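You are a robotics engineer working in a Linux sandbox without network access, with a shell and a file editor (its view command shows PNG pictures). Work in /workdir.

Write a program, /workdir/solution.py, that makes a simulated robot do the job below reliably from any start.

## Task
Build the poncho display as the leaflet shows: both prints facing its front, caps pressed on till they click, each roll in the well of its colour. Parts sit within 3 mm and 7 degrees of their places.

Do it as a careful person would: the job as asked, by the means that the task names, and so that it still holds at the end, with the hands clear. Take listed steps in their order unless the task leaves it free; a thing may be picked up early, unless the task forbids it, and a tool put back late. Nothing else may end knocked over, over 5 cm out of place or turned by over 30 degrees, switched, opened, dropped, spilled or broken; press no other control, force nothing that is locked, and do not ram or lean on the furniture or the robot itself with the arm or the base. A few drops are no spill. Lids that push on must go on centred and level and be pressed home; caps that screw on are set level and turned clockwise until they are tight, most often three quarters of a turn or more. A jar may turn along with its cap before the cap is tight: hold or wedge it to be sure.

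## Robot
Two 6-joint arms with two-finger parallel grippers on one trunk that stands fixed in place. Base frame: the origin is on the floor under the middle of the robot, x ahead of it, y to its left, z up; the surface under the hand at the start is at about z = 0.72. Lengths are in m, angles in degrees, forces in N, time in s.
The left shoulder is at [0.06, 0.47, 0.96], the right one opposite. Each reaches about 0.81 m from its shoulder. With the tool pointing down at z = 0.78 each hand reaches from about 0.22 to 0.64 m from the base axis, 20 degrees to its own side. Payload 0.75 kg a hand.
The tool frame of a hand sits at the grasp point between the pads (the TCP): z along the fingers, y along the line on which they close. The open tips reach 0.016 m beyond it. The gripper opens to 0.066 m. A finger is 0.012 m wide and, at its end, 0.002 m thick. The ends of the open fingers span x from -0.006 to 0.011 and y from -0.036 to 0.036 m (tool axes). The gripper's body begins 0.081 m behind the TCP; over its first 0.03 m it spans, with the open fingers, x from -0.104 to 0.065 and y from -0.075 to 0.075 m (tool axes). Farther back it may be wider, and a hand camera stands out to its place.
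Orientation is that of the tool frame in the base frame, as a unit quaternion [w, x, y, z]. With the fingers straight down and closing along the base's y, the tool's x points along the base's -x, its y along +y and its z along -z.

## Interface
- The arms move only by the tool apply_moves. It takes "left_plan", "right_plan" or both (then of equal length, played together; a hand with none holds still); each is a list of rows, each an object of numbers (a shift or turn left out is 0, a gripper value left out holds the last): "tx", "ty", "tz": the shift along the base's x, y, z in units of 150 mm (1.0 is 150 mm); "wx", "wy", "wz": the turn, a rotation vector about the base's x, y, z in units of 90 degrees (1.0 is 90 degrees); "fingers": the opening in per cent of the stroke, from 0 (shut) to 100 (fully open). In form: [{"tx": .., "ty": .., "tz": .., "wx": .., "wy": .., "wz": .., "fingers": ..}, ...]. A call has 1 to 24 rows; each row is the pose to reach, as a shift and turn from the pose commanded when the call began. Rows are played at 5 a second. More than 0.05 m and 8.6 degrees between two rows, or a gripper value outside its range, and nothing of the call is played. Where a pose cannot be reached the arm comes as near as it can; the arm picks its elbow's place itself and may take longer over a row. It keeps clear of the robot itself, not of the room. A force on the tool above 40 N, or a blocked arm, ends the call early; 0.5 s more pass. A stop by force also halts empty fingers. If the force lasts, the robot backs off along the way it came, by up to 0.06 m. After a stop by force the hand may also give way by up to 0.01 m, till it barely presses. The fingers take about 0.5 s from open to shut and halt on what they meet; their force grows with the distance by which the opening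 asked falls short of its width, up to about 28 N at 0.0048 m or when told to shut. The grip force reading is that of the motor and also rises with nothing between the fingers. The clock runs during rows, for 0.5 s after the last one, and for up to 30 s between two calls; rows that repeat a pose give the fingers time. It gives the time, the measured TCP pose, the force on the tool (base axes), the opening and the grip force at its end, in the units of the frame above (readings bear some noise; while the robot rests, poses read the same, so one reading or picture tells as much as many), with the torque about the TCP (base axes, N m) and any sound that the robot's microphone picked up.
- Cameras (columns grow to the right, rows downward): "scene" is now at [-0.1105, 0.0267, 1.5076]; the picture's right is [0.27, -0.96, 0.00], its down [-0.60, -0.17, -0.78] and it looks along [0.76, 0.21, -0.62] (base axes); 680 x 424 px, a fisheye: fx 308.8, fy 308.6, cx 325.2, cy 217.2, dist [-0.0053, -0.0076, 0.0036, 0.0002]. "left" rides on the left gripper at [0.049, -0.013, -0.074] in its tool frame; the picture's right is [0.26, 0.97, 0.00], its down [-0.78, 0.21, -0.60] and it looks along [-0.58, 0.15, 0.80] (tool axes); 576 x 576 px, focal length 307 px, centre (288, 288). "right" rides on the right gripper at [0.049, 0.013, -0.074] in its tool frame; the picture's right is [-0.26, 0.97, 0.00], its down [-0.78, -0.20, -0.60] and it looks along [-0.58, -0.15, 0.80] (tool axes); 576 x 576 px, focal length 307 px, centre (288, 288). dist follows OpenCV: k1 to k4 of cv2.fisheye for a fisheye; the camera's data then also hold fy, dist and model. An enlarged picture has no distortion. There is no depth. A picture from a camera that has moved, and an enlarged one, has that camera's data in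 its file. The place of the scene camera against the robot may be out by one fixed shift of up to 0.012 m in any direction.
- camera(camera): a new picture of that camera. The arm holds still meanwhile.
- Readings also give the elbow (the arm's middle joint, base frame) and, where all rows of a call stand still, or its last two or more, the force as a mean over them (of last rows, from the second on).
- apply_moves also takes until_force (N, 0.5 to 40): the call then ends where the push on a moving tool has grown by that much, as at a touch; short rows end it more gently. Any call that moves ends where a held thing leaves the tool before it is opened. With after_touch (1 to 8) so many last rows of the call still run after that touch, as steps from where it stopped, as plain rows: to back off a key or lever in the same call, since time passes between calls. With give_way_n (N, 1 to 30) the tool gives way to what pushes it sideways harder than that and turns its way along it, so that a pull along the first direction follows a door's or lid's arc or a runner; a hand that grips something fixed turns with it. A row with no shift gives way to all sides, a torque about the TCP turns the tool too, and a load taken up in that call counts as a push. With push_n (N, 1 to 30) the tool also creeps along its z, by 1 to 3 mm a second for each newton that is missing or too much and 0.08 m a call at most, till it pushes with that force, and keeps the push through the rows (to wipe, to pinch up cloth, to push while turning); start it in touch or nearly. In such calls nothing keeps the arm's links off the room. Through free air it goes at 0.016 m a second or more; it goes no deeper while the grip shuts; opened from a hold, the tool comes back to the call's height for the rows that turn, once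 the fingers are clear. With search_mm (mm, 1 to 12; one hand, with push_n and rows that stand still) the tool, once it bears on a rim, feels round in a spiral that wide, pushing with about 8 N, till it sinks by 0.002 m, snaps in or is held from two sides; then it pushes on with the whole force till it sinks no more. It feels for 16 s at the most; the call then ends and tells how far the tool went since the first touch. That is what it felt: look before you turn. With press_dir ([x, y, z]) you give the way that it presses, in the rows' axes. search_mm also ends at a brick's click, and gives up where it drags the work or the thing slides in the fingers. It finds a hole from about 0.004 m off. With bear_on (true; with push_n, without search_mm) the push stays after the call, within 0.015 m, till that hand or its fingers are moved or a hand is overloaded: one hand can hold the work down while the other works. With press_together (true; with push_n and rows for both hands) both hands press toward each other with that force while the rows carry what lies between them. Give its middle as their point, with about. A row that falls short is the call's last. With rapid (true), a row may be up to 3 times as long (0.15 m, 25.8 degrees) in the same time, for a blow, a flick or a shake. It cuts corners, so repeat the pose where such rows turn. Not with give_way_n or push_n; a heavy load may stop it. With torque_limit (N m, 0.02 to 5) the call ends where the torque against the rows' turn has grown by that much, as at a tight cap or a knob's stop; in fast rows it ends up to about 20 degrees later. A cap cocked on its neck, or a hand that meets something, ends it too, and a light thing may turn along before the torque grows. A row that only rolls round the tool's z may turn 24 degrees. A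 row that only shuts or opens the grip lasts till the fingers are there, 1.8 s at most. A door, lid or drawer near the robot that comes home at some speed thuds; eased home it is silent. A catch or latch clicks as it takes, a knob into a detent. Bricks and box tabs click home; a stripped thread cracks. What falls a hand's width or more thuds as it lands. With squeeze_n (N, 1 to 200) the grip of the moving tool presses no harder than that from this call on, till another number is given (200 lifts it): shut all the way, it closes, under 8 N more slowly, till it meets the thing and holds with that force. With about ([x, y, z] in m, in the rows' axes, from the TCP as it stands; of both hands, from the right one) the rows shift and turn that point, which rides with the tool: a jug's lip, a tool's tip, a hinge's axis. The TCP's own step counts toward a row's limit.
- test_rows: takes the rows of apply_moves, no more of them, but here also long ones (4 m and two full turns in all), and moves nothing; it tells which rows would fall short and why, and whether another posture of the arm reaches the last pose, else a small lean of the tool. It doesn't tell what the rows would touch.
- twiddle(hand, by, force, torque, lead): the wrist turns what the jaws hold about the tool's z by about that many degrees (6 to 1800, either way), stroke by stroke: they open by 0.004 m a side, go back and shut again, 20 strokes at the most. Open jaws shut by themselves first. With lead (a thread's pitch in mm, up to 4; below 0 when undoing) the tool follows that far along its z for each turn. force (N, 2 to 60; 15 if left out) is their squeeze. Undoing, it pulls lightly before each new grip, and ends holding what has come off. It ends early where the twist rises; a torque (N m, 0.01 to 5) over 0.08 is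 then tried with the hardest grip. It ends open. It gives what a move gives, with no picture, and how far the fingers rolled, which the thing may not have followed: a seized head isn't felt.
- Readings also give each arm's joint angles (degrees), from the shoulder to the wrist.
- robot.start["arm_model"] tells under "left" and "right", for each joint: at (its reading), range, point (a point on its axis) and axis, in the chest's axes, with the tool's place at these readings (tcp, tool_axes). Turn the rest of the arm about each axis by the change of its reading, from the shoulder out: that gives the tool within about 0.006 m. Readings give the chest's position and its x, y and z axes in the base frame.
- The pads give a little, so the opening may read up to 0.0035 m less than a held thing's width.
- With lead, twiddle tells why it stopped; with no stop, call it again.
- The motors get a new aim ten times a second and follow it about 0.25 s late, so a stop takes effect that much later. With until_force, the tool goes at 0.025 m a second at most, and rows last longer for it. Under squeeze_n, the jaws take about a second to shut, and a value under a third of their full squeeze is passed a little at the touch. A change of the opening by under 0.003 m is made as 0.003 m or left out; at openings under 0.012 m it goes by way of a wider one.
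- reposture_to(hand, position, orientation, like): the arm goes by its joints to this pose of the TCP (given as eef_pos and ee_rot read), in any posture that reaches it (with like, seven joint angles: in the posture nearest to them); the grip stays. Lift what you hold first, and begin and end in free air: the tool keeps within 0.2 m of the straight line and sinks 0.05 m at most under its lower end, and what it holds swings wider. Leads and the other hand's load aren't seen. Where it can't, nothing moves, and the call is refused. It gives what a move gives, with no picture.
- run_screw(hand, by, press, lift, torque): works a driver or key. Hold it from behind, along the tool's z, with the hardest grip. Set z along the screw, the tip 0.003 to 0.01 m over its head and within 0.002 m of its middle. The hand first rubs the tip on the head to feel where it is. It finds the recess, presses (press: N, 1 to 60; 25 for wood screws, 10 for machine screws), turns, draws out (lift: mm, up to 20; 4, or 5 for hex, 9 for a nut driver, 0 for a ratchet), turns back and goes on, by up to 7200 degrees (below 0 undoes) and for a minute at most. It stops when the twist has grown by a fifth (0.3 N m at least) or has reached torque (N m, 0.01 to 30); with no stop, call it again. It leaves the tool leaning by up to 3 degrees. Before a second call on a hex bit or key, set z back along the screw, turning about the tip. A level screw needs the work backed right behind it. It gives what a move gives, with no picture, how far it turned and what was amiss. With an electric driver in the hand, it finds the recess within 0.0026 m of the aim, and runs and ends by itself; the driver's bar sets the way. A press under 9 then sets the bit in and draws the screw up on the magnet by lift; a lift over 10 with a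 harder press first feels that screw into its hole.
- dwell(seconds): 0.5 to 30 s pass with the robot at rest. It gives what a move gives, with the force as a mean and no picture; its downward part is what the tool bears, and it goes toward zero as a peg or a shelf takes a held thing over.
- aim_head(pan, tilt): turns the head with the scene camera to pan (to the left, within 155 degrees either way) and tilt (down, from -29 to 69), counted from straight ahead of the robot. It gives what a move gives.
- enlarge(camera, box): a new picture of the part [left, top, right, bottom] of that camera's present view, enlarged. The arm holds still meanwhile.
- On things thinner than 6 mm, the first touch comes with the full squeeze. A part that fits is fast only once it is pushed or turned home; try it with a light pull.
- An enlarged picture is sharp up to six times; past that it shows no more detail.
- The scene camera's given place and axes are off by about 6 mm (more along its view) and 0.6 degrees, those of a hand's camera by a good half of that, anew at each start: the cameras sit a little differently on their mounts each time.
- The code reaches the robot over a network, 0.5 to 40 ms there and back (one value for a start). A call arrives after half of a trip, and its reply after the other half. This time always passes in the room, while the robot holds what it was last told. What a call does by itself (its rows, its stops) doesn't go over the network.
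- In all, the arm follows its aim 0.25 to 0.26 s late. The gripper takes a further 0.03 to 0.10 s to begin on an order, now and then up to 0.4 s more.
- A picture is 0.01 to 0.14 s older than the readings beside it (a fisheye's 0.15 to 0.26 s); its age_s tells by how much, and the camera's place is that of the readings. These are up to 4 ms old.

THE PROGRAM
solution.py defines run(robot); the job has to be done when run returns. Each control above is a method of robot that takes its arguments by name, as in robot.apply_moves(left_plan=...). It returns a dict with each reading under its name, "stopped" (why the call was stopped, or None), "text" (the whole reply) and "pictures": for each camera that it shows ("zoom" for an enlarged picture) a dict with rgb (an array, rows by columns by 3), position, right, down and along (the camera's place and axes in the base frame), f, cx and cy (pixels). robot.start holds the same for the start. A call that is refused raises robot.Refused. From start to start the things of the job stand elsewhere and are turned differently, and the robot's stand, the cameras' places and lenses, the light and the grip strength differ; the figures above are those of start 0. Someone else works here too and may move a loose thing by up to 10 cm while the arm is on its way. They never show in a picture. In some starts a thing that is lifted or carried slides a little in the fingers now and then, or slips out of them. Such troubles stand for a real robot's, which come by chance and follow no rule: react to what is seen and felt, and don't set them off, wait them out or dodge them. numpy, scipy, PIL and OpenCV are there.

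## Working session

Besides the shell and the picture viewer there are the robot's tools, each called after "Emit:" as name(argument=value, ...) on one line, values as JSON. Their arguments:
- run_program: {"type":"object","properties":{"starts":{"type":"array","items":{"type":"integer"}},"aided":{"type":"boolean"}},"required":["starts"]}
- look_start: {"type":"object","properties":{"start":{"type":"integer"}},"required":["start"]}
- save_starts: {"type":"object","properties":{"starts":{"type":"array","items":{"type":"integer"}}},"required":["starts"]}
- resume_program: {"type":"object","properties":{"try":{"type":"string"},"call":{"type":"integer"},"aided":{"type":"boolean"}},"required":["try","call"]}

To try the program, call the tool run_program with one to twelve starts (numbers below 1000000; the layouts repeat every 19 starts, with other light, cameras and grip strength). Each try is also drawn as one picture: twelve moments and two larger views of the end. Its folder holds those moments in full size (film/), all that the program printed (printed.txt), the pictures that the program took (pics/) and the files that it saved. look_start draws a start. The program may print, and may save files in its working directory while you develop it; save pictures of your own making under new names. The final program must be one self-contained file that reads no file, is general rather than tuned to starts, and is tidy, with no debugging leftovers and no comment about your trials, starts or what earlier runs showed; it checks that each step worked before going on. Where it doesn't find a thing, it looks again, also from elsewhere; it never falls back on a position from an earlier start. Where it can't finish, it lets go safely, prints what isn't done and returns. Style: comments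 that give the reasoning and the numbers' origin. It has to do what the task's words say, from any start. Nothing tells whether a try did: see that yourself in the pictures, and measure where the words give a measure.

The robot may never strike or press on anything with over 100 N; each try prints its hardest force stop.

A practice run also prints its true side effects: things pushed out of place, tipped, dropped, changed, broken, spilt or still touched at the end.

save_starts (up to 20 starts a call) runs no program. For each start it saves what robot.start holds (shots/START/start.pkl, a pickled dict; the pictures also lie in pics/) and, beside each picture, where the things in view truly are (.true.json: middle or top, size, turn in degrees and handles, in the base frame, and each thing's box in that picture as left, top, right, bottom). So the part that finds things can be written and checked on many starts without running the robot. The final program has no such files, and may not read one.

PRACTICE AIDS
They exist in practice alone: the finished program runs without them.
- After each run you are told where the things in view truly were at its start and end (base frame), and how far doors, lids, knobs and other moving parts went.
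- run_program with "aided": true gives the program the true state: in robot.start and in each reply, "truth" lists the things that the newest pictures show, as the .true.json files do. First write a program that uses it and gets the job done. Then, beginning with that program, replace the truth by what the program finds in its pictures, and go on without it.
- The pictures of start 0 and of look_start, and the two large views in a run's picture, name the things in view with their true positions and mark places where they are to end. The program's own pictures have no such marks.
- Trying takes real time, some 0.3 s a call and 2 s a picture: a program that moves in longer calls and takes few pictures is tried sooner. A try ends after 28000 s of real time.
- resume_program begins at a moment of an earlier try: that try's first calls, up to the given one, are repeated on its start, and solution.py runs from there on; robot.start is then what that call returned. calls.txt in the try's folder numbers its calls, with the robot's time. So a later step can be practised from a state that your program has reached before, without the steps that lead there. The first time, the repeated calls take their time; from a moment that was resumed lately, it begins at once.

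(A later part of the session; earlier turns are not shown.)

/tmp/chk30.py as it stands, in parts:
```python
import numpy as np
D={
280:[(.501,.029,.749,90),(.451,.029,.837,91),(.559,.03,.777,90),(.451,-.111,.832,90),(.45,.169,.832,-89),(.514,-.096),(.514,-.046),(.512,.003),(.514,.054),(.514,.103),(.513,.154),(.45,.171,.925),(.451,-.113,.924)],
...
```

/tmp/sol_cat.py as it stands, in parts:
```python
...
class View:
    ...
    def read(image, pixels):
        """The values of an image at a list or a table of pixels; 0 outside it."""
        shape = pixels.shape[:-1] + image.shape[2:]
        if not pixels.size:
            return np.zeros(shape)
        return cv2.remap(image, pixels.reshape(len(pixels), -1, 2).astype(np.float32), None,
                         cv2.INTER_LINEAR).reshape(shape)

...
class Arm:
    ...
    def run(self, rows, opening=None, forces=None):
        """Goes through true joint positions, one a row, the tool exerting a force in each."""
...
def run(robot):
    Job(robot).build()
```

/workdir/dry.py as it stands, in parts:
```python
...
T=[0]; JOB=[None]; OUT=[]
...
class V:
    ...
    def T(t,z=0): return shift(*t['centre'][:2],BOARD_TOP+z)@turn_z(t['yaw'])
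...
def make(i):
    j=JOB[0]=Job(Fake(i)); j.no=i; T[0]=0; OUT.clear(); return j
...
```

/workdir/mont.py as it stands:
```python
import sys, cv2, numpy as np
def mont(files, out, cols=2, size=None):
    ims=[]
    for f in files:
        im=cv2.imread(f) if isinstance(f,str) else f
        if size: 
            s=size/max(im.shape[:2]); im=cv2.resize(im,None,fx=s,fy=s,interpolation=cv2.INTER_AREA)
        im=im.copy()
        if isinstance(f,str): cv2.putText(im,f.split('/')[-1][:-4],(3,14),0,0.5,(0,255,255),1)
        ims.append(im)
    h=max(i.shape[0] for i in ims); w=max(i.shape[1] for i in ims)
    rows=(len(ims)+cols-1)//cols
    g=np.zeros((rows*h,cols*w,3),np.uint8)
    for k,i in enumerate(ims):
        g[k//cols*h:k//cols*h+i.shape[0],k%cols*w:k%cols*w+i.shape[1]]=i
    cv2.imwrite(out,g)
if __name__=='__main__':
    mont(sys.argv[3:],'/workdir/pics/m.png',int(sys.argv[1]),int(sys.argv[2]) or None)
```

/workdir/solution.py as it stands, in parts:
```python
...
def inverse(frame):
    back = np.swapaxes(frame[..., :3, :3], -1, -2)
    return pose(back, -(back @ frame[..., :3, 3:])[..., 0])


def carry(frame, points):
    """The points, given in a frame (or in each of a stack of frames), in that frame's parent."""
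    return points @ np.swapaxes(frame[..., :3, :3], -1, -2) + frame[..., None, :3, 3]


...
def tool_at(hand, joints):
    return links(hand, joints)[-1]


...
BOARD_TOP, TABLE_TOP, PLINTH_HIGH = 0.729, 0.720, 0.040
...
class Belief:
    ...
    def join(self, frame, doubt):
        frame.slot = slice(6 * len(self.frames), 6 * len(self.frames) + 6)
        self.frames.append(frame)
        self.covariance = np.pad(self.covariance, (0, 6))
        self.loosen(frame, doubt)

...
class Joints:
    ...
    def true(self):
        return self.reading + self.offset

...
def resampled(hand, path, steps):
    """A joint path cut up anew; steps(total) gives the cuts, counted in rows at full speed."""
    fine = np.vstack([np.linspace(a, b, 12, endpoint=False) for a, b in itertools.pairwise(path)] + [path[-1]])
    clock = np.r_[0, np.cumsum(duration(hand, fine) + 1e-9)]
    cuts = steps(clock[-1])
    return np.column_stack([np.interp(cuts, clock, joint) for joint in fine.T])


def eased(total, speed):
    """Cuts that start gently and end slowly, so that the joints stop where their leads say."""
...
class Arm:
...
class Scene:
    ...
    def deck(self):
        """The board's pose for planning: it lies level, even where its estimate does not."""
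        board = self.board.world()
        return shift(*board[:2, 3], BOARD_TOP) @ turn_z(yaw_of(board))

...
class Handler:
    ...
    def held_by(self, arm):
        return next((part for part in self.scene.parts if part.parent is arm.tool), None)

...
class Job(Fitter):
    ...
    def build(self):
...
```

```bash
cd /workdir && grep -n "^TABLE\|^BOARD\|^TRUNK" -A3 solution.py | head -40; sed -n 262,293p src/g_plan.py
cat > carry.py <<'E'
"""dry run; for each carry, how high and how far off the board the part goes"""
import dry
from dry import *
_follow=Arm.follow
LOG=[]
def follow(s,path,speed=1.0,opening=None,free=True):
    j=JOB[0]; part=j.held_by(s)
    if part and sys._getframe(1).f_code.co_name=='travel':
        rows=resampled(s.hand,np.vstack([s.joints.true(),path]),lambda t:eased(t,speed))
        fr=tool_at(s.hand,rows)@part.local
        c=carry(fr,np.vstack([x.corners for x in part.shape.solids]))
        low=c[...,2].min(1)-BOARD_TOP; mid=c.mean(1)
        loc=carry(inverse(j.scene.deck()),mid)
        out=np.maximum(np.abs(loc[:,0])-.41,np.abs(loc[:,1])-.17)
        tilt=np.degrees(np.arccos(np.clip(fr[:,2,2],-1,1)))
        LOG.append(f"{part.name[:3]}{s.hand[0].upper()}:n{len(rows)} h{low.max()*100:.0f}/{low.mean()*100:.0f} o{out.max()*100:.0f} t{tilt.max():.0f}")
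    return _follow(s,path,speed,opening,free)
Arm.follow=follow
if __name__=='__main__':
    for i in map(int,sys.argv[1:]):
        LOG.clear(); t=time.process_time(); j=make(i); j.build(); print(i,f'sim {T[0]:.0f} cpu {time.process_time()-t:.0f}',' | '.join(LOG),flush=True)
E
(python3 carry.py 0 1 2 3 4 5 6 7 8 9 > /tmp/cA.txt 2>&1 & python3 carry.py 10 11 12 13 14 15 16 17 18 > /tmp/cB.txt 2>&1; wait); cat /tmp/cA.txt /tmp/cB.txt | grep -v "is built"
```

```text
253:TRUNK = [block((-0.4, 0.184), both(0.62), (0.5, 0.833))] + [
254-    block((-0.04, 0.15), (0.37 * side, 0.57 * side), (0.8, 1.0)) for side in SIDE.values()]
255-
256-
--
264:BOARD_TOP, TABLE_TOP, PLINTH_HIGH = 0.729, 0.720, 0.040
265-# In the plinth's frame: origin in the middle of its top, x along it, the front toward -y.
266-SOCKETS = [(x, 0.050, -0.020) for x in both(0.140)]
267-WELLS = [(0.05 * k - 0.125, -0.012, -0.020) for k in range(6)]
--
380:BOARD = Shape([block(both(0.42), both(0.17), (-0.009, 0))], rectangle(0, 0, 0, 0.84, 0.34, 0.008),
381-              lattice(np.linspace(-0.4, 0.4, 11), np.linspace(-0.15, 0.15, 5), [0]))
382-PLINTH = Shape(
383-    [block(both(0.165), both(0.072), (-0.028, 0))],
--
1017:TABLE = lattice((0.24, 0.70), both(0.52), (TABLE_TOP, 0.82))
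1018-
1019-
1020-def in_axes_of(frame, doubt):
                taken.append(place)
                found.append(Berth(free, free[0, 2, 3] + 0.025, kind='rest'))
        return found

    def rests(self, part):
        """Where a part can wait for another grip. A well keeps a post from falling over."""
        if part.shape is POST:
            top = self.scene.plinth.world()
            return [Berth(top @ shift(*well) @ ALL_ROUND, top[2, 3] + 0.015, kind='rest') for well in WELLS[1:5]]
        return self.spots(part, ALL_ROUND)

    def beds(self, part):
        """Where a post, a roll or a cap can lie, any way round."""
        tips = turn_y(ON_CONE if part.shape is CAP else 90) @ turn_z(np.arange(0, 360, 90 if part.shape is POST else 360))
        return self.spots(part, (turn_z(90) @ ALL_ROUND[:, None] @ tips).reshape(-1, 4, 4))

    def shifts(self, part):
        """Where a plate can stand on its edge, loose between the jaws, while the hand moves along it."""
        board = self.scene.deck()
        places = shift(*carry(board, lattice(np.arange(-0.36, 0.361, 0.06), np.arange(-0.15, 0.151, 0.05), [0])).T)
        seats = (places[:, None] @ turn_z(np.arange(0, 360, 30))).reshape(-1, 4, 4)
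        feet = carry(inverse(board) @ seats, part.shape.solids[0].corners)
        seats = seats[(np.abs(feet[..., :2]) < (0.41, 0.16)).all((1, 2))]
        seats = seats[gaps(seats, part.shape.solids, self.things(but=part)) > 0.015]
        return [Berth(seats[::len(seats) // 60 + 1], BOARD_TOP + 0.03, kind='shift')] if len(seats) else []

    def origin(self, part, least=0.03):
        """The berth that a part lies in now; it is lifted until it is clear of all around it."""
        frame, lifts = part.world(), np.arange(least, 0.2, 0.005)
        clear = gaps(shift(z=lifts) @ frame, part.shape.solids, self.obstacles(but=part)) > 0.011
        return Berth(frame @ part.shape.spins, frame[2, 3] + lifts[clear.argmax()], kind='rest')

0 sim 699 cpu 26 posR:n31 h19/12 o-10 t24 | posR:n38 h30/19 o-7 t39 | sigR:n27 h28/20 o-4 t9 | capR:n26 h28/21 o-8 t13 | capR:n17 h24/16 o-7 t1 | strR:n34 h27/16 o-2 t33 | strR:n26 h27/16 o-7 t5 | yelL:n27 h27/13 o1 t0 | yelR:n23 h29/14 o0 t4 | oraL:n36 h28/17 o-2 t12 | oraR:n24 h31/16 o2 t13 | redL:n12 h7/4 o2 t1 | redR:n24 h30/16 o-2 t8 | greL:n20 h20/11 o-7 t2 | bluL:n22 h29/14 o-9 t3 | purL:n12 h7/6 o-8 t0
1 sim 626 cpu 19 posR:n22 h27/13 o-7 t4 | posL:n31 h29/14 o-11 t25 | posR:n29 h30/15 o-11 t13 | sigR:n51 h27/19 o-8 t96 | capR:n27 h7/6 o1 t0 | capL:n18 h24/18 o-2 t0 | capR:n15 h23/16 o-6 t0 | strL:n9 h7/6 o-6 t0 | purL:n63 h30/22 o-8 t65 | bluL:n28 h30/17 o-6 t10 | greL:n24 h15/11 o-7 t8 | yelL:n21 h15/9 o-10 t6 | oraL:n26 h30/17 o-8 t5 | redL:n48 h30/15 o-5 t80
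2 sim 681 cpu 27 posR:n32 h20/13 o-11 t26 | posR:n27 h23/13 o-3 t9 | sigR:n27 h29/21 o-12 t9 | capR:n26 h28/21 o-9 t18 | capR:n43 h30/21 o-6 t11 | strR:n30 h28/16 o-3 t0 | strR:n27 h27/14 o-5 t38 | yelL:n30 h19/12 o-2 t0 | yelR:n21 h22/13 o-2 t2 | oraL:n32 h25/15 o3 t10 | oraR:n24 h30/15 o-2 t1 | redL:n24 h7/5 o-5 t7 | redR:n40 h31/18 o1 t38 | greL:n21 h20/12 o-7 t3 | bluL:n22 h29/14 o-8 t3 | purL:n14 h12/8 o-8 t2
3 sim 742 cpu 30 posR:n30 h28/14 o-11 t23 | posR:n29 h29/15 o-9 t15 | sigR:n30 h28/16 o-2 t0 | sigR:n39 h24/16 o2 t29 | capR:n27 h12/7 o2 t0 | capL:n20 h24/19 o-2 t4 | capR:n17 h23/16 o-6 t2 | strR:n33 h29/16 o-3 t26 | strR:n23 h27/15 o-7 t3 | yelL:n26 h27/15 o1 t2 | yelR:n29 h44/20 o1 t47 | oraL:n30 h28/16 o1 t2 | oraR:n26 h31/17 o-2 t21 | redL:n30 h19/10 o1 t8 | redR:n38 h31/20 o4 t26 | greL:n23 h28/14 o-7 t3 | bluL:n22 h30/14 o-9 t2 | purL:n15 h13/7 o-8 t0
4 sim 632 cpu 17 posR:n20 h19/11 o-8 t1 | posL:n27 h21/10 o-12 t23 | posR:n37 h30/19 o-10 t35 | sigR:n51 h20/9 o3 t79 | capR:n30 h12/7 o-2 t24 | capL:n24 h28/20 o2 t6 | capR:n16 h23/16 o-6 t1 | strR:n9 h7/6 o-6 t0 | purL:n20 h13/9 o-2 t1 | purR:n14 h14/8 o-2 t0 | bluL:n28 h30/18 o-8 t5 | greL:n21 h15/10 o-7 t8 | yelL:n22 h22/12 o-10 t6 | oraL:n17 h15/8 o-10 t1 | redL:n15 h7/6 o-2 t4
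5 sim 573 cpu 17 posR:n20 h19/10 o-7 t1 | posL:n33 h29/13 o-5 t28 | posR:n26 h26/14 o-6 t15 | sigR:n50 h30/20 o-7 t97 | capR:n16 h7/5 o-7 t0 | capL:n24 h37/22 o-7 t1 | capR:n21 h24/15 o-6 t3 | strR:n10 h7/6 o-6 t0 | purL:n59 h30/21 o9 t60 | bluL:n25 h22/13 o-8 t10 | greL:n30 h29/16 o-7 t31 | yelL:n32 h27/14 o-13 t12 | oraL:n20 h15/9 o-9 t5 | redL:n17 h9/6 o-7 t4
6 sim 682 cpu 27 posR:n32 h20/13 o-11 t25 | posR:n27 h23/13 o-2 t9 | sigR:n27 h29/21 o-11 t9 | capR:n28 h38/24 o-8 t26 | capR:n43 h30/21 o-6 t11 | strR:n30 h28/16 o-3 t0 | strR:n33 h30/18 o-3 t18 | yelL:n29 h20/11 o-2 t0 | yelR:n23 h29/15 o-2 t1 | oraL:n32 h25/15 o3 t10 | oraR:n24 h30/15 o-2 t1 | redL:n24 h7/5 o-5 t8 | redR:n40 h31/18 o1 t37 | greL:n21 h20/12 o-7 t3 | bluL:n22 h29/14 o-8 t3 | purL:n14 h12/8 o-8 t2
7 sim 616 cpu 19 posR:n18 h19/11 o-11 t1 | posL:n32 h33/16 o-13 t11 | posR:n28 h30/15 o-9 t13 | sigR:n50 h24/12 o-3 t74 | capR:n16 h7/4 o-2 t0 | capL:n19 h24/19 o0 t0 | capR:n17 h24/16 o-6 t1 | strL:n9 h7/6 o-6 t0 | purL:n34 h30/19 o-8 t18 | bluL:n29 h30/17 o-8 t8 | greL:n24 h15/11 o-7 t9 | yelL:n21 h15/9 o-10 t6 | oraL:n18 h15/9 o-10 t3 | redL:n16 h7/6 o-7 t7
8 sim 636 cpu 19 posR:n20 h19/11 o-8 t1 | posL:n30 h30/14 o-11 t25 | posR:n28 h30/15 o-11 t12 | sigR:n53 h29/11 o4 t86 | capR:n19 h7/4 o-1 t0 | capL:n26 h24/18 o-2 t19 | capR:n16 h23/17 o-6 t1 | strL:n9 h7/6 o-6 t0 | purL:n31 h20/12 o-2 t17 | purR:n14 h15/9 o-2 t0 | bluL:n29 h30/18 o-7 t6 | greL:n22 h15/10 o-7 t9 | yelL:n20 h21/11 o-11 t5 | oraL:n23 h30/16 o-8 t3 | redL:n42 h28/14 o-5 t63
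9 sim 586 cpu 17 posR:n22 h27/14 o-7 t3 | posL:n31 h30/14 o-5 t25 | posR:n27 h20/13 o-7 t13 | sigR:n50 h24/13 o-7 t77 | capR:n44 h7/6 o-8 t15 | capL:n22 h24/18 o-7 t2 | capR:n17 h24/16 o-6 t2 | strL:n10 h7/6 o-6 t0 | purL:n64 h30/21 o-8 t73 | bluL:n25 h22/13 o-8 t10 | greL:n22 h15/10 o-7 t8 | yelL:n22 h22/11 o-13 t4 | oraL:n20 h15/9 o-9 t5 | redL:n17 h9/6 o-7 t4
10 sim 570 cpu 19 posR:n21 h27/14 o-7 t3 | posL:n32 h29/14 o-8 t27 | posR:n27 h20/13 o-9 t12 | sigR:n50 h23/13 o-9 t76 | capR:n44 h31/16 o-6 t24 | capL:n21 h24/19 o-8 t6 | capR:n31 h31/21 o-6 t21 | strL:n9 h7/6 o-6 t0 | purL:n35 h30/19 o-8 t26 | bluL:n25 h22/13 o-8 t10 | greL:n28 h15/11 o-7 t16 | yelL:n21 h15/8 o-14 t6 | oraL:n17 h15/9 o-10 t5 | redL:n16 h7/6 o-7 t6
11 sim 710 cpu 29 posR:n32 h20/13 o-11 t22 | posR:n26 h25/14 o-5 t9 | sigR:n27 h28/20 o-5 t9 | capR:n15 h6/4 o-2 t0 | capL:n20 h24/19 o-2 t3 | capR:n18 h24/16 o-6 t2 | strR:n34 h27/16 o-2 t32 | strR:n25 h27/16 o-7 t5 | yelL:n32 h28/15 o-1 t32 | yelR:n23 h30/15 o0 t2 | oraL:n38 h28/18 o4 t10 | oraR:n20 h23/13 o-2 t9 | redL:n13 h7/5 o-2 t0 | redR:n25 h30/16 o-2 t7 | greL:n20 h20/11 o-7 t2 | bluL:n22 h29/14 o-9 t2 | purL:n14 h13/8 o-8 t0
12 sim 616 cpu 20 posR:n21 h19/11 o-8 t2 | posL:n22 h15/9 o-13 t8 | posR:n36 h29/15 o-10 t42 | sigR:n49 h21/18 o4 t60 | capR:n22 h14/9 o-2 t2 | capL:n19 h21/18 o1 t2 | capR:n18 h24/16 o-6 t2 | strR:n9 h7/6 o-6 t0 | purL:n62 h39/23 o-8 t91 | bluL:n27 h30/17 o-7 t9 | greL:n30 h19/13 o-7 t19 | yelL:n24 h19/12 o-11 t7 | oraL:n20 h15/10 o-9 t3 | redL:n17 h7/6 o-3 t6
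13 sim 574 cpu 17 posR:n20 h19/10 o-7 t1 | posL:n31 h29/14 o-6 t26 | posR:n26 h26/14 o-6 t15 | sigR:n50 h24/13 o-7 t78 | capR:n25 h8/6 o-7 t0 | capL:n23 h36/22 o-7 t1 | capR:n33 h31/21 o-7 t21 | strR:n10 h7/6 o-6 t0 | purL:n59 h30/22 o8 t61 | bluL:n25 h22/13 o-8 t10 | greL:n22 h15/10 o-7 t9 | yelL:n21 h21/11 o-13 t4 | oraL:n20 h15/9 o-9 t5 | redL:n17 h9/6 o-7 t4
14 sim 747 cpu 30 posR:n31 h27/15 o-10 t20 | posL:n12 h9/6 o-14 t0 | posR:n28 h30/15 o-9 t13 | sigR:n21 h13/7 o-2 t4 | sigR:n17 h21/18 o-2 t2 | capR:n38 h32/15 o2 t35 | capL:n26 h24/19 o-2 t16 | capR:n16 h24/17 o-6 t1 | redL:n28 h12/7 o-2 t15 | strL:n14 h7/5 o-2 t0 | strL:n42 h19/14 o-2 t47 | oraL:n48 h29/15 o2 t42 | oraR:n21 h22/14 o-2 t1 | redR:n22 h23/14 o-2 t7 | yelL:n41 h30/20 o-10 t32 | greL:n23 h28/14 o-7 t2 | bluL:n24 h28/14 o-5 t1 | purL:n13 h7/6 o-8 t0
15 sim 622 cpu 18 posR:n20 h19/10 o-7 t1 | posL:n33 h29/13 o-6 t28 | posR:n36 h30/15 o-6 t41 | sigR:n50 h30/20 o-8 t98 | capR:n17 h12/7 o-2 t1 | capL:n20 h24/18 o-8 t1 | capR:n35 h31/21 o-6 t23 | strR:n10 h7/6 o-6 t0 | purL:n59 h30/21 o8 t60 | bluL:n25 h22/13 o-8 t10 | greL:n32 h28/16 o-8 t26 | yelL:n22 h15/9 o-14 t7 | oraL:n30 h22/16 o-8 t13 | redL:n17 h9/6 o-7 t4
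16 sim 624 cpu 20 posR:n19 h19/10 o-8 t1 | posL:n31 h30/14 o-11 t27 | posR:n25 h23/13 o-5 t10 | sigR:n52 h24/14 o-10 t79 | capR:n14 h7/4 o-2 t0 | capL:n22 h24/17 o-2 t8 | capR:n19 h24/16 o-6 t2 | strL:n9 h7/6 o-6 t0 | purL:n61 h22/14 o-6 t62 | bluL:n27 h30/17 o-5 t9 | greL:n22 h15/10 o-7 t8 | yelL:n21 h15/9 o-11 t6 | oraL:n26 h30/16 o-8 t5 | redL:n45 h29/15 o-5 t73
17 sim 673 cpu 28 posR:n32 h20/13 o-11 t26 | posR:n30 h22/15 o-8 t16 | sigR:n27 h27/20 o-5 t9 | capR:n27 h41/24 o-8 t30 | capR:n43 h30/21 o-6 t13 | strR:n29 h28/17 o-5 t0 | strR:n27 h27/14 o-5 t38 | yelL:n34 h29/16 o-2 t36 | yelR:n23 h30/15 o-2 t1 | oraL:n27 h27/16 o-5 t1 | oraR:n23 h22/12 o-8 t9 | redL:n23 h13/8 o-2 t0 | redR:n43 h31/20 o0 t24 | greL:n21 h21/12 o-7 t3 | bluL:n22 h30/14 o-8 t3 | purL:n14 h12/8 o-8 t1
18 sim 669 cpu 20 posR:n22 h19/10 o-8 t1 | posL:n28 h21/10 o-12 t25 | posR:n39 h29/14 o-10 t56 | sigR:n50 h20/10 o1 t82 | capR:n27 h27/21 o-7 t16 | capR:n17 h24/16 o-7 t1 | strR:n9 h7/6 o-6 t0 | bluL:n31 h19/11 o-2 t23 | bluR:n15 h13/8 o-2 t0 | purL:n26 h13/9 o-2 t7 | purR:n17 h13/8 o-2 t1 | greL:n22 h15/10 o-7 t8 | yelL:n19 h15/10 o-12 t5 | oraL:n16 h15/8 o-10 t0 | redL:n11 h7/6 o-7 t2
```

```bash
cd /workdir && python3 - <<'E'
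src=open('/tmp/chk30.py').read()
D='''D={
305:[(.445,.025,.749,-90),(.495,.027),(.387,.025),(.494,.166),(.496,-.114),(.433,.15),(.433,.099),(.433,.049),(.434,0),(.435,-.05),(.435,-.101),(.494,.168),(.496,-.117)],
309:[(.439,-.01,.749,-90),(.489,-.01),(.381,-.009),(.489,.13),(.488,-.151),(.428,.114),(.428,.064),(.428,.014),(.428,-.036),(.428,-.086),(.428,-.136),(.489,.131),(.488,-.153)],
311:[(.44,.075,.749,-87),(.49,.078),(.383,.073),(.484,.217),(.496,-.063),(.423,.199),(.426,.148),(.428,.099),(.429,.049),(.433,-.002),(.435,-.051),(.483,.219),(.496,-.065)],
313:[(.447,.01,.749,-92),(.498,.009),(.39,.011),(.501,.148),(.493,-.132),(.44,.134),(.439,.084),(.437,.035),(.436,-.015),(.434,-.066),(.432,-.116),(.501,.15),(.493,-.134)],
314:[(.42,.04,.749,-91),(.47,.04),(.362,.04),(.471,.18),(.468,-.1),(.41,.164),(.409,.114),(.409,.064),(.408,.014),(.408,-.036),(.407,-.085),(.471,.182),(.468,-.102)],
317:[(.455,-.011,.749,-91),(.505,-.011),(.397,-.009),(.507,.129),(.502,-.152),(.446,.114),(.445,.063),(.444,.014),(.443,-.036),(.442,-.086),(.441,-.135),(.508,.131),(.502,-.154)],
320:[(.446,.002,.749,-92),(.496,.001),(.388,.004),(.501,.14),(.49,-.14),(.439,.127),(.437,.077),(.436,.028),(.433,-.022),(.431,-.073),(.429,-.123),(.501,.142),(.49,-.142)],
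308:[(.488,-.012,.749,-89),(.538,-.011),(.431,-.011),(.537,.129),(.54,-.151),(.474,.112),(.476,.062),(.477,.013),(.477,-.038),(.478,-.088),(.479,-.137),(.537,.13),(.54,-.153)],
322:[(.479,-.078,.749,-89),(.529,-.077),(.421,-.079),(.527,.063),(.532,-.217),(.465,.047),(.467,-.004),(.468,-.053),(.468,-.104),(.469,-.153),(.47,-.202),(.527,.065),(.532,-.219)],
315:[(.468,-.002,.749,91),(.418,-.003),(.526,0),(.42,-.143),(.416,.137),(.483,-.126),(.482,-.076),(.48,-.026),(.479,.022),(.479,.073),(.478,.123),(.415,.139),(.42,-.145)],
307:[(.449,.019,.749,89),(.4,.019),(.508,.018),(.397,-.12),(.403,.159),(.459,-.106),(.459,-.056),(.46,-.006),(.463,.043),(.463,.093),(.465,.143),(.403,.162),(.396,-.122)],
}
'''
exec('import numpy as np\n'+D+src[src.index('nom='):])
E
python3 - <<'E'
import glob,os,subprocess
files=[]
for r in ['030_start280','030_start283','030_start284','030_start291','031_start320','031_start307']:
    calls=[l.split() for l in open(f'/workdir/runs/{r}/calls.txt')]
    k=[i for i,c in enumerate(calls) if c[-1]=='reposture_to' and i>3][0]
    before=sum(c[-1] in('enlarge','camera') for c in calls[:k])
    pics=sorted(glob.glob(f'/workdir/runs/{r}/pics/*.png'),key=lambda p:int(os.path.basename(p).split('_')[0]))
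    pics=[p for p in pics if not os.path.basename(p).startswith('000')]
    print(r,[(c[1],c[-1][:4]) for c in calls[k-6:k+2]],len(pics),sum(c[-1] in('enlarge','camera') for c in calls))
    files+=[pics[before-2],pics[before+1],pics[before+2],pics[before+3]]
subprocess.run(['python3','mont.py','4','300',*files],cwd='/workdir')
E
```

```text
305 -89.6 -90 1.6 0.4 0.6 0.6 0.9 1.1 0.9 0.8 1.5 1.4 caps [[-142.6, 50.0], [142.4, 50.0]]
309 -90.2 -90 0.2 0.8 0.5 1.0 1.2 1.3 1.4 1.5 1.6 1.8 caps [[-141.2, 49.5], [142.8, 49.5]]
311 -87.5 -87 0.9 1.1 0.0 0.3 0.5 1.9 1.2 0.5 2.4 1.7 caps [[-142.0, 49.1], [142.3, 50.0]]
313 -91.6 -92 1.1 1.2 0.5 0.6 1.9 2.3 1.3 1.7 1.8 1.5 caps [[-141.5, 50.0], [142.6, 50.1]]
314 -90.6 -91 0.5 0.6 0.7 0.7 1.3 1.1 1.3 1.2 1.4 0.4 caps [[-142.5, 49.5], [141.5, 49.5]]
317 -91.0 -91 0.9 1.0 1.0 0.5 0.8 1.4 0.6 0.5 0.4 0.8 caps [[-142.9, 50.5], [142.1, 49.5]]
320 -92.2 -92 1.0 0.3 0.5 0.5 0.4 0.4 1.1 0.5 0.5 0.6 caps [[-142.1, 49.5], [142.2, 49.6]]
308 -89.4 -89 0.5 1.9 0.7 0.7 1.1 1.2 1.3 1.1 1.5 1.7 caps [[-141.5, 50.5], [141.5, 50.5]]
322 -89.0 -89 0.1 0.0 0.5 0.5 0.3 1.5 1.5 1.0 0.7 1.4 caps [[-142.1, 50.5], [141.9, 50.5]]
315 90.8 91 0.3 1.2 0.3 0.3 1.5 1.2 0.9 1.3 0.2 0.3 caps [[141.7, 51.0], [-142.3, 50.0]]
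307 88.8 89 1.5 1.0 1.0 1.4 0.7 0.5 0.5 1.6 0.8 1.5 caps [[142.0, 49.1], [-142.1, 50.0]]
030_start280 [('450.2', 'appl'), ('452.0', 'appl'), ('453.3', 'appl'), ('454.6', 'appl'), ('455.9', 'appl'), ('457.5', 'appl'), ('458.2', 'repo'), ('458.9', 'repo')] 259 259
030_start283 [('333.9', 'enla'), ('336.0', 'appl'), ('337.8', 'appl'), ('339.1', 'appl'), ('341.0', 'appl'), ('342.0', 'appl'), ('342.7', 'repo'), ('343.4', 'repo')] 234 234
030_start284 [('391.7', 'enla'), ('393.9', 'appl'), ('395.6', 'appl'), ('397.0', 'appl'), ('398.9', 'appl'), ('400.2', 'appl'), ('401.0', 'repo'), ('401.7', 'repo')] 229 229
030_start291 [('368.0', 'enla'), ('368.0', 'enla'), ('370.2', 'appl'), ('371.7', 'appl'), ('373.5', 'appl'), ('374.6', 'appl'), ('375.3', 'repo'), ('376.0', 'repo')] 215 215
031_start320 [('442.5', 'enla'), ('444.8', 'appl'), ('446.3', 'appl'), ('447.7', 'appl'), ('449.0', 'appl'), ('450.8', 'appl'), ('451.5', 'repo'), ('452.3', 'repo')] 216 216
031_start307 [('438.3', 'enla'), ('438.3', 'enla'), ('440.5', 'appl'), ('442.5', 'appl'), ('443.9', 'appl'), ('444.9', 'appl'), ('445.6', 'repo'), ('446.4', 'repo')] 249 249
```

View /workdir/pics/m.png

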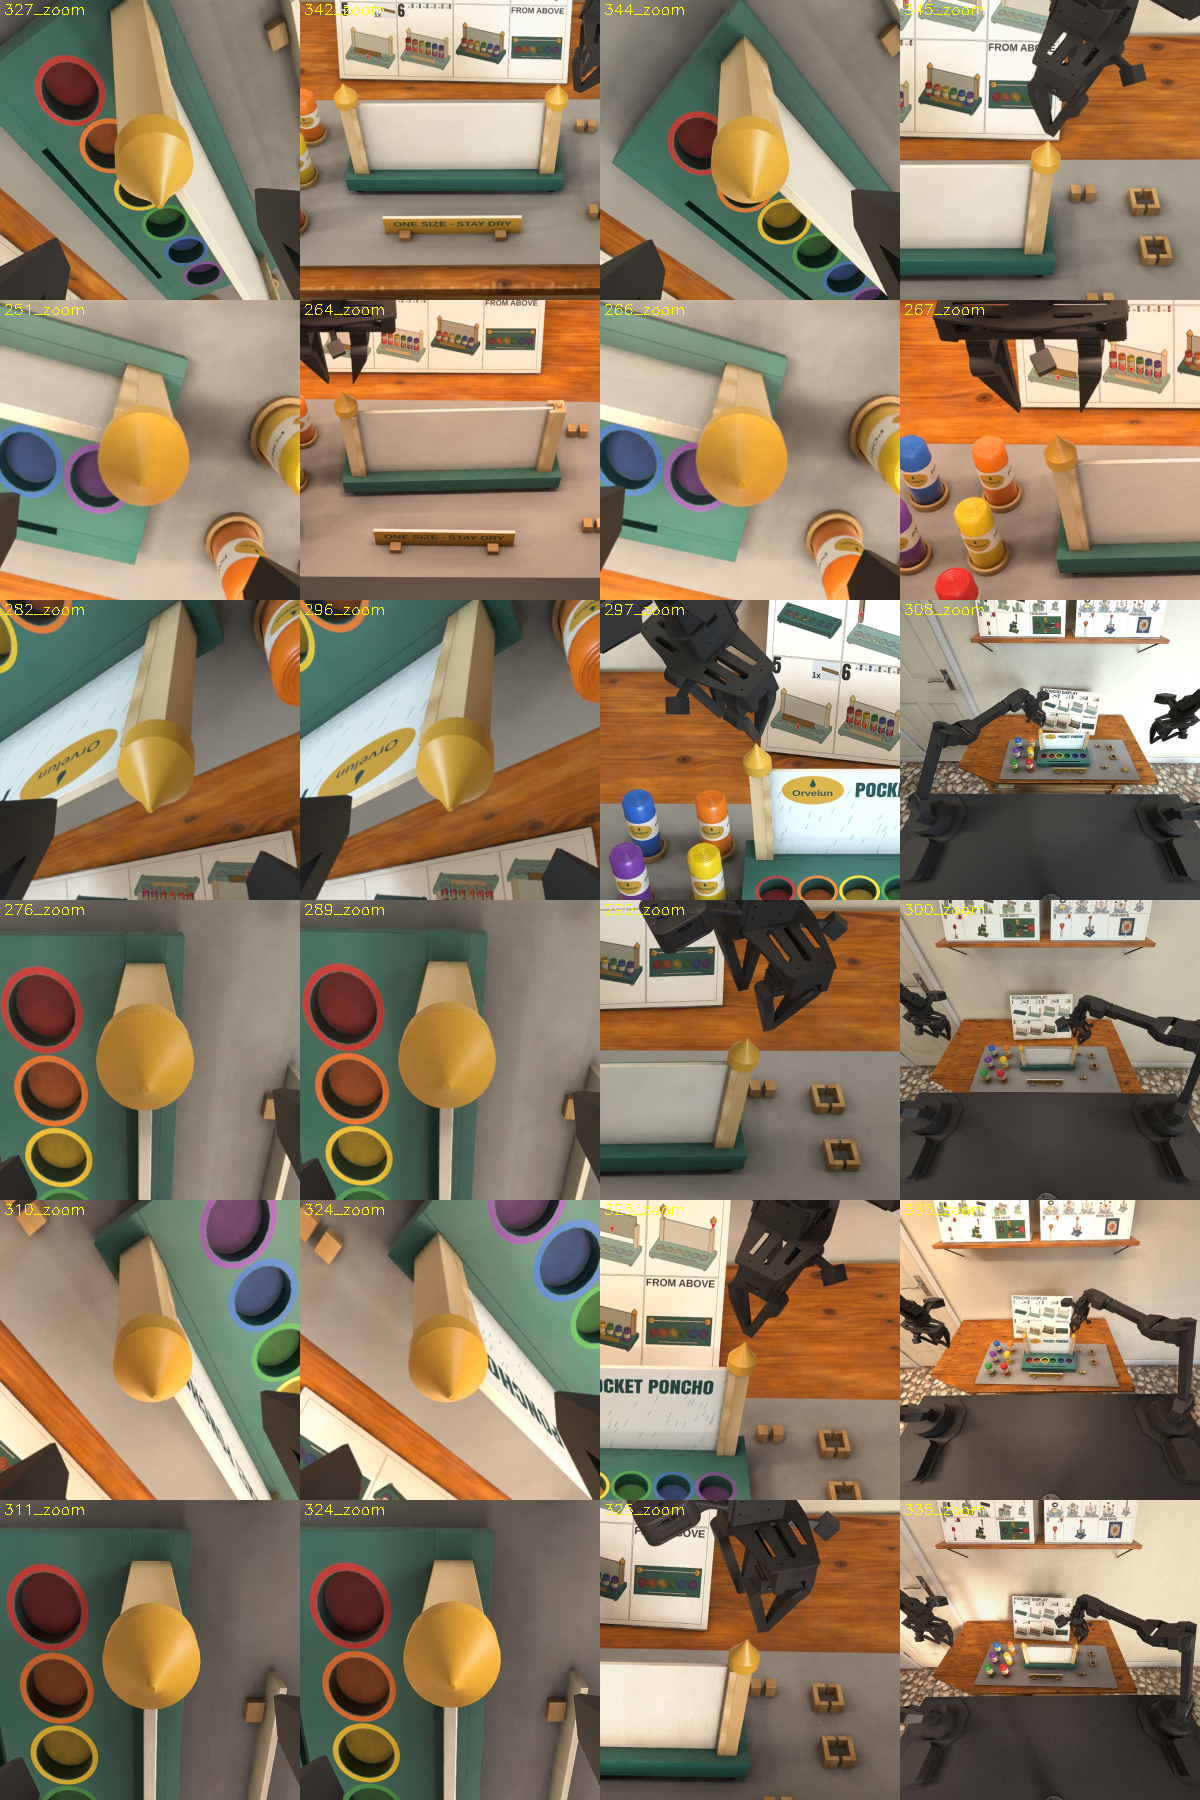

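```bash
cd /workdir && cmp solution.py runs/031_start307/solution.py && cmp solution.py final_030.py && echo "solution.py is the tested final build"
```

```text
solution.py is the tested final build
```

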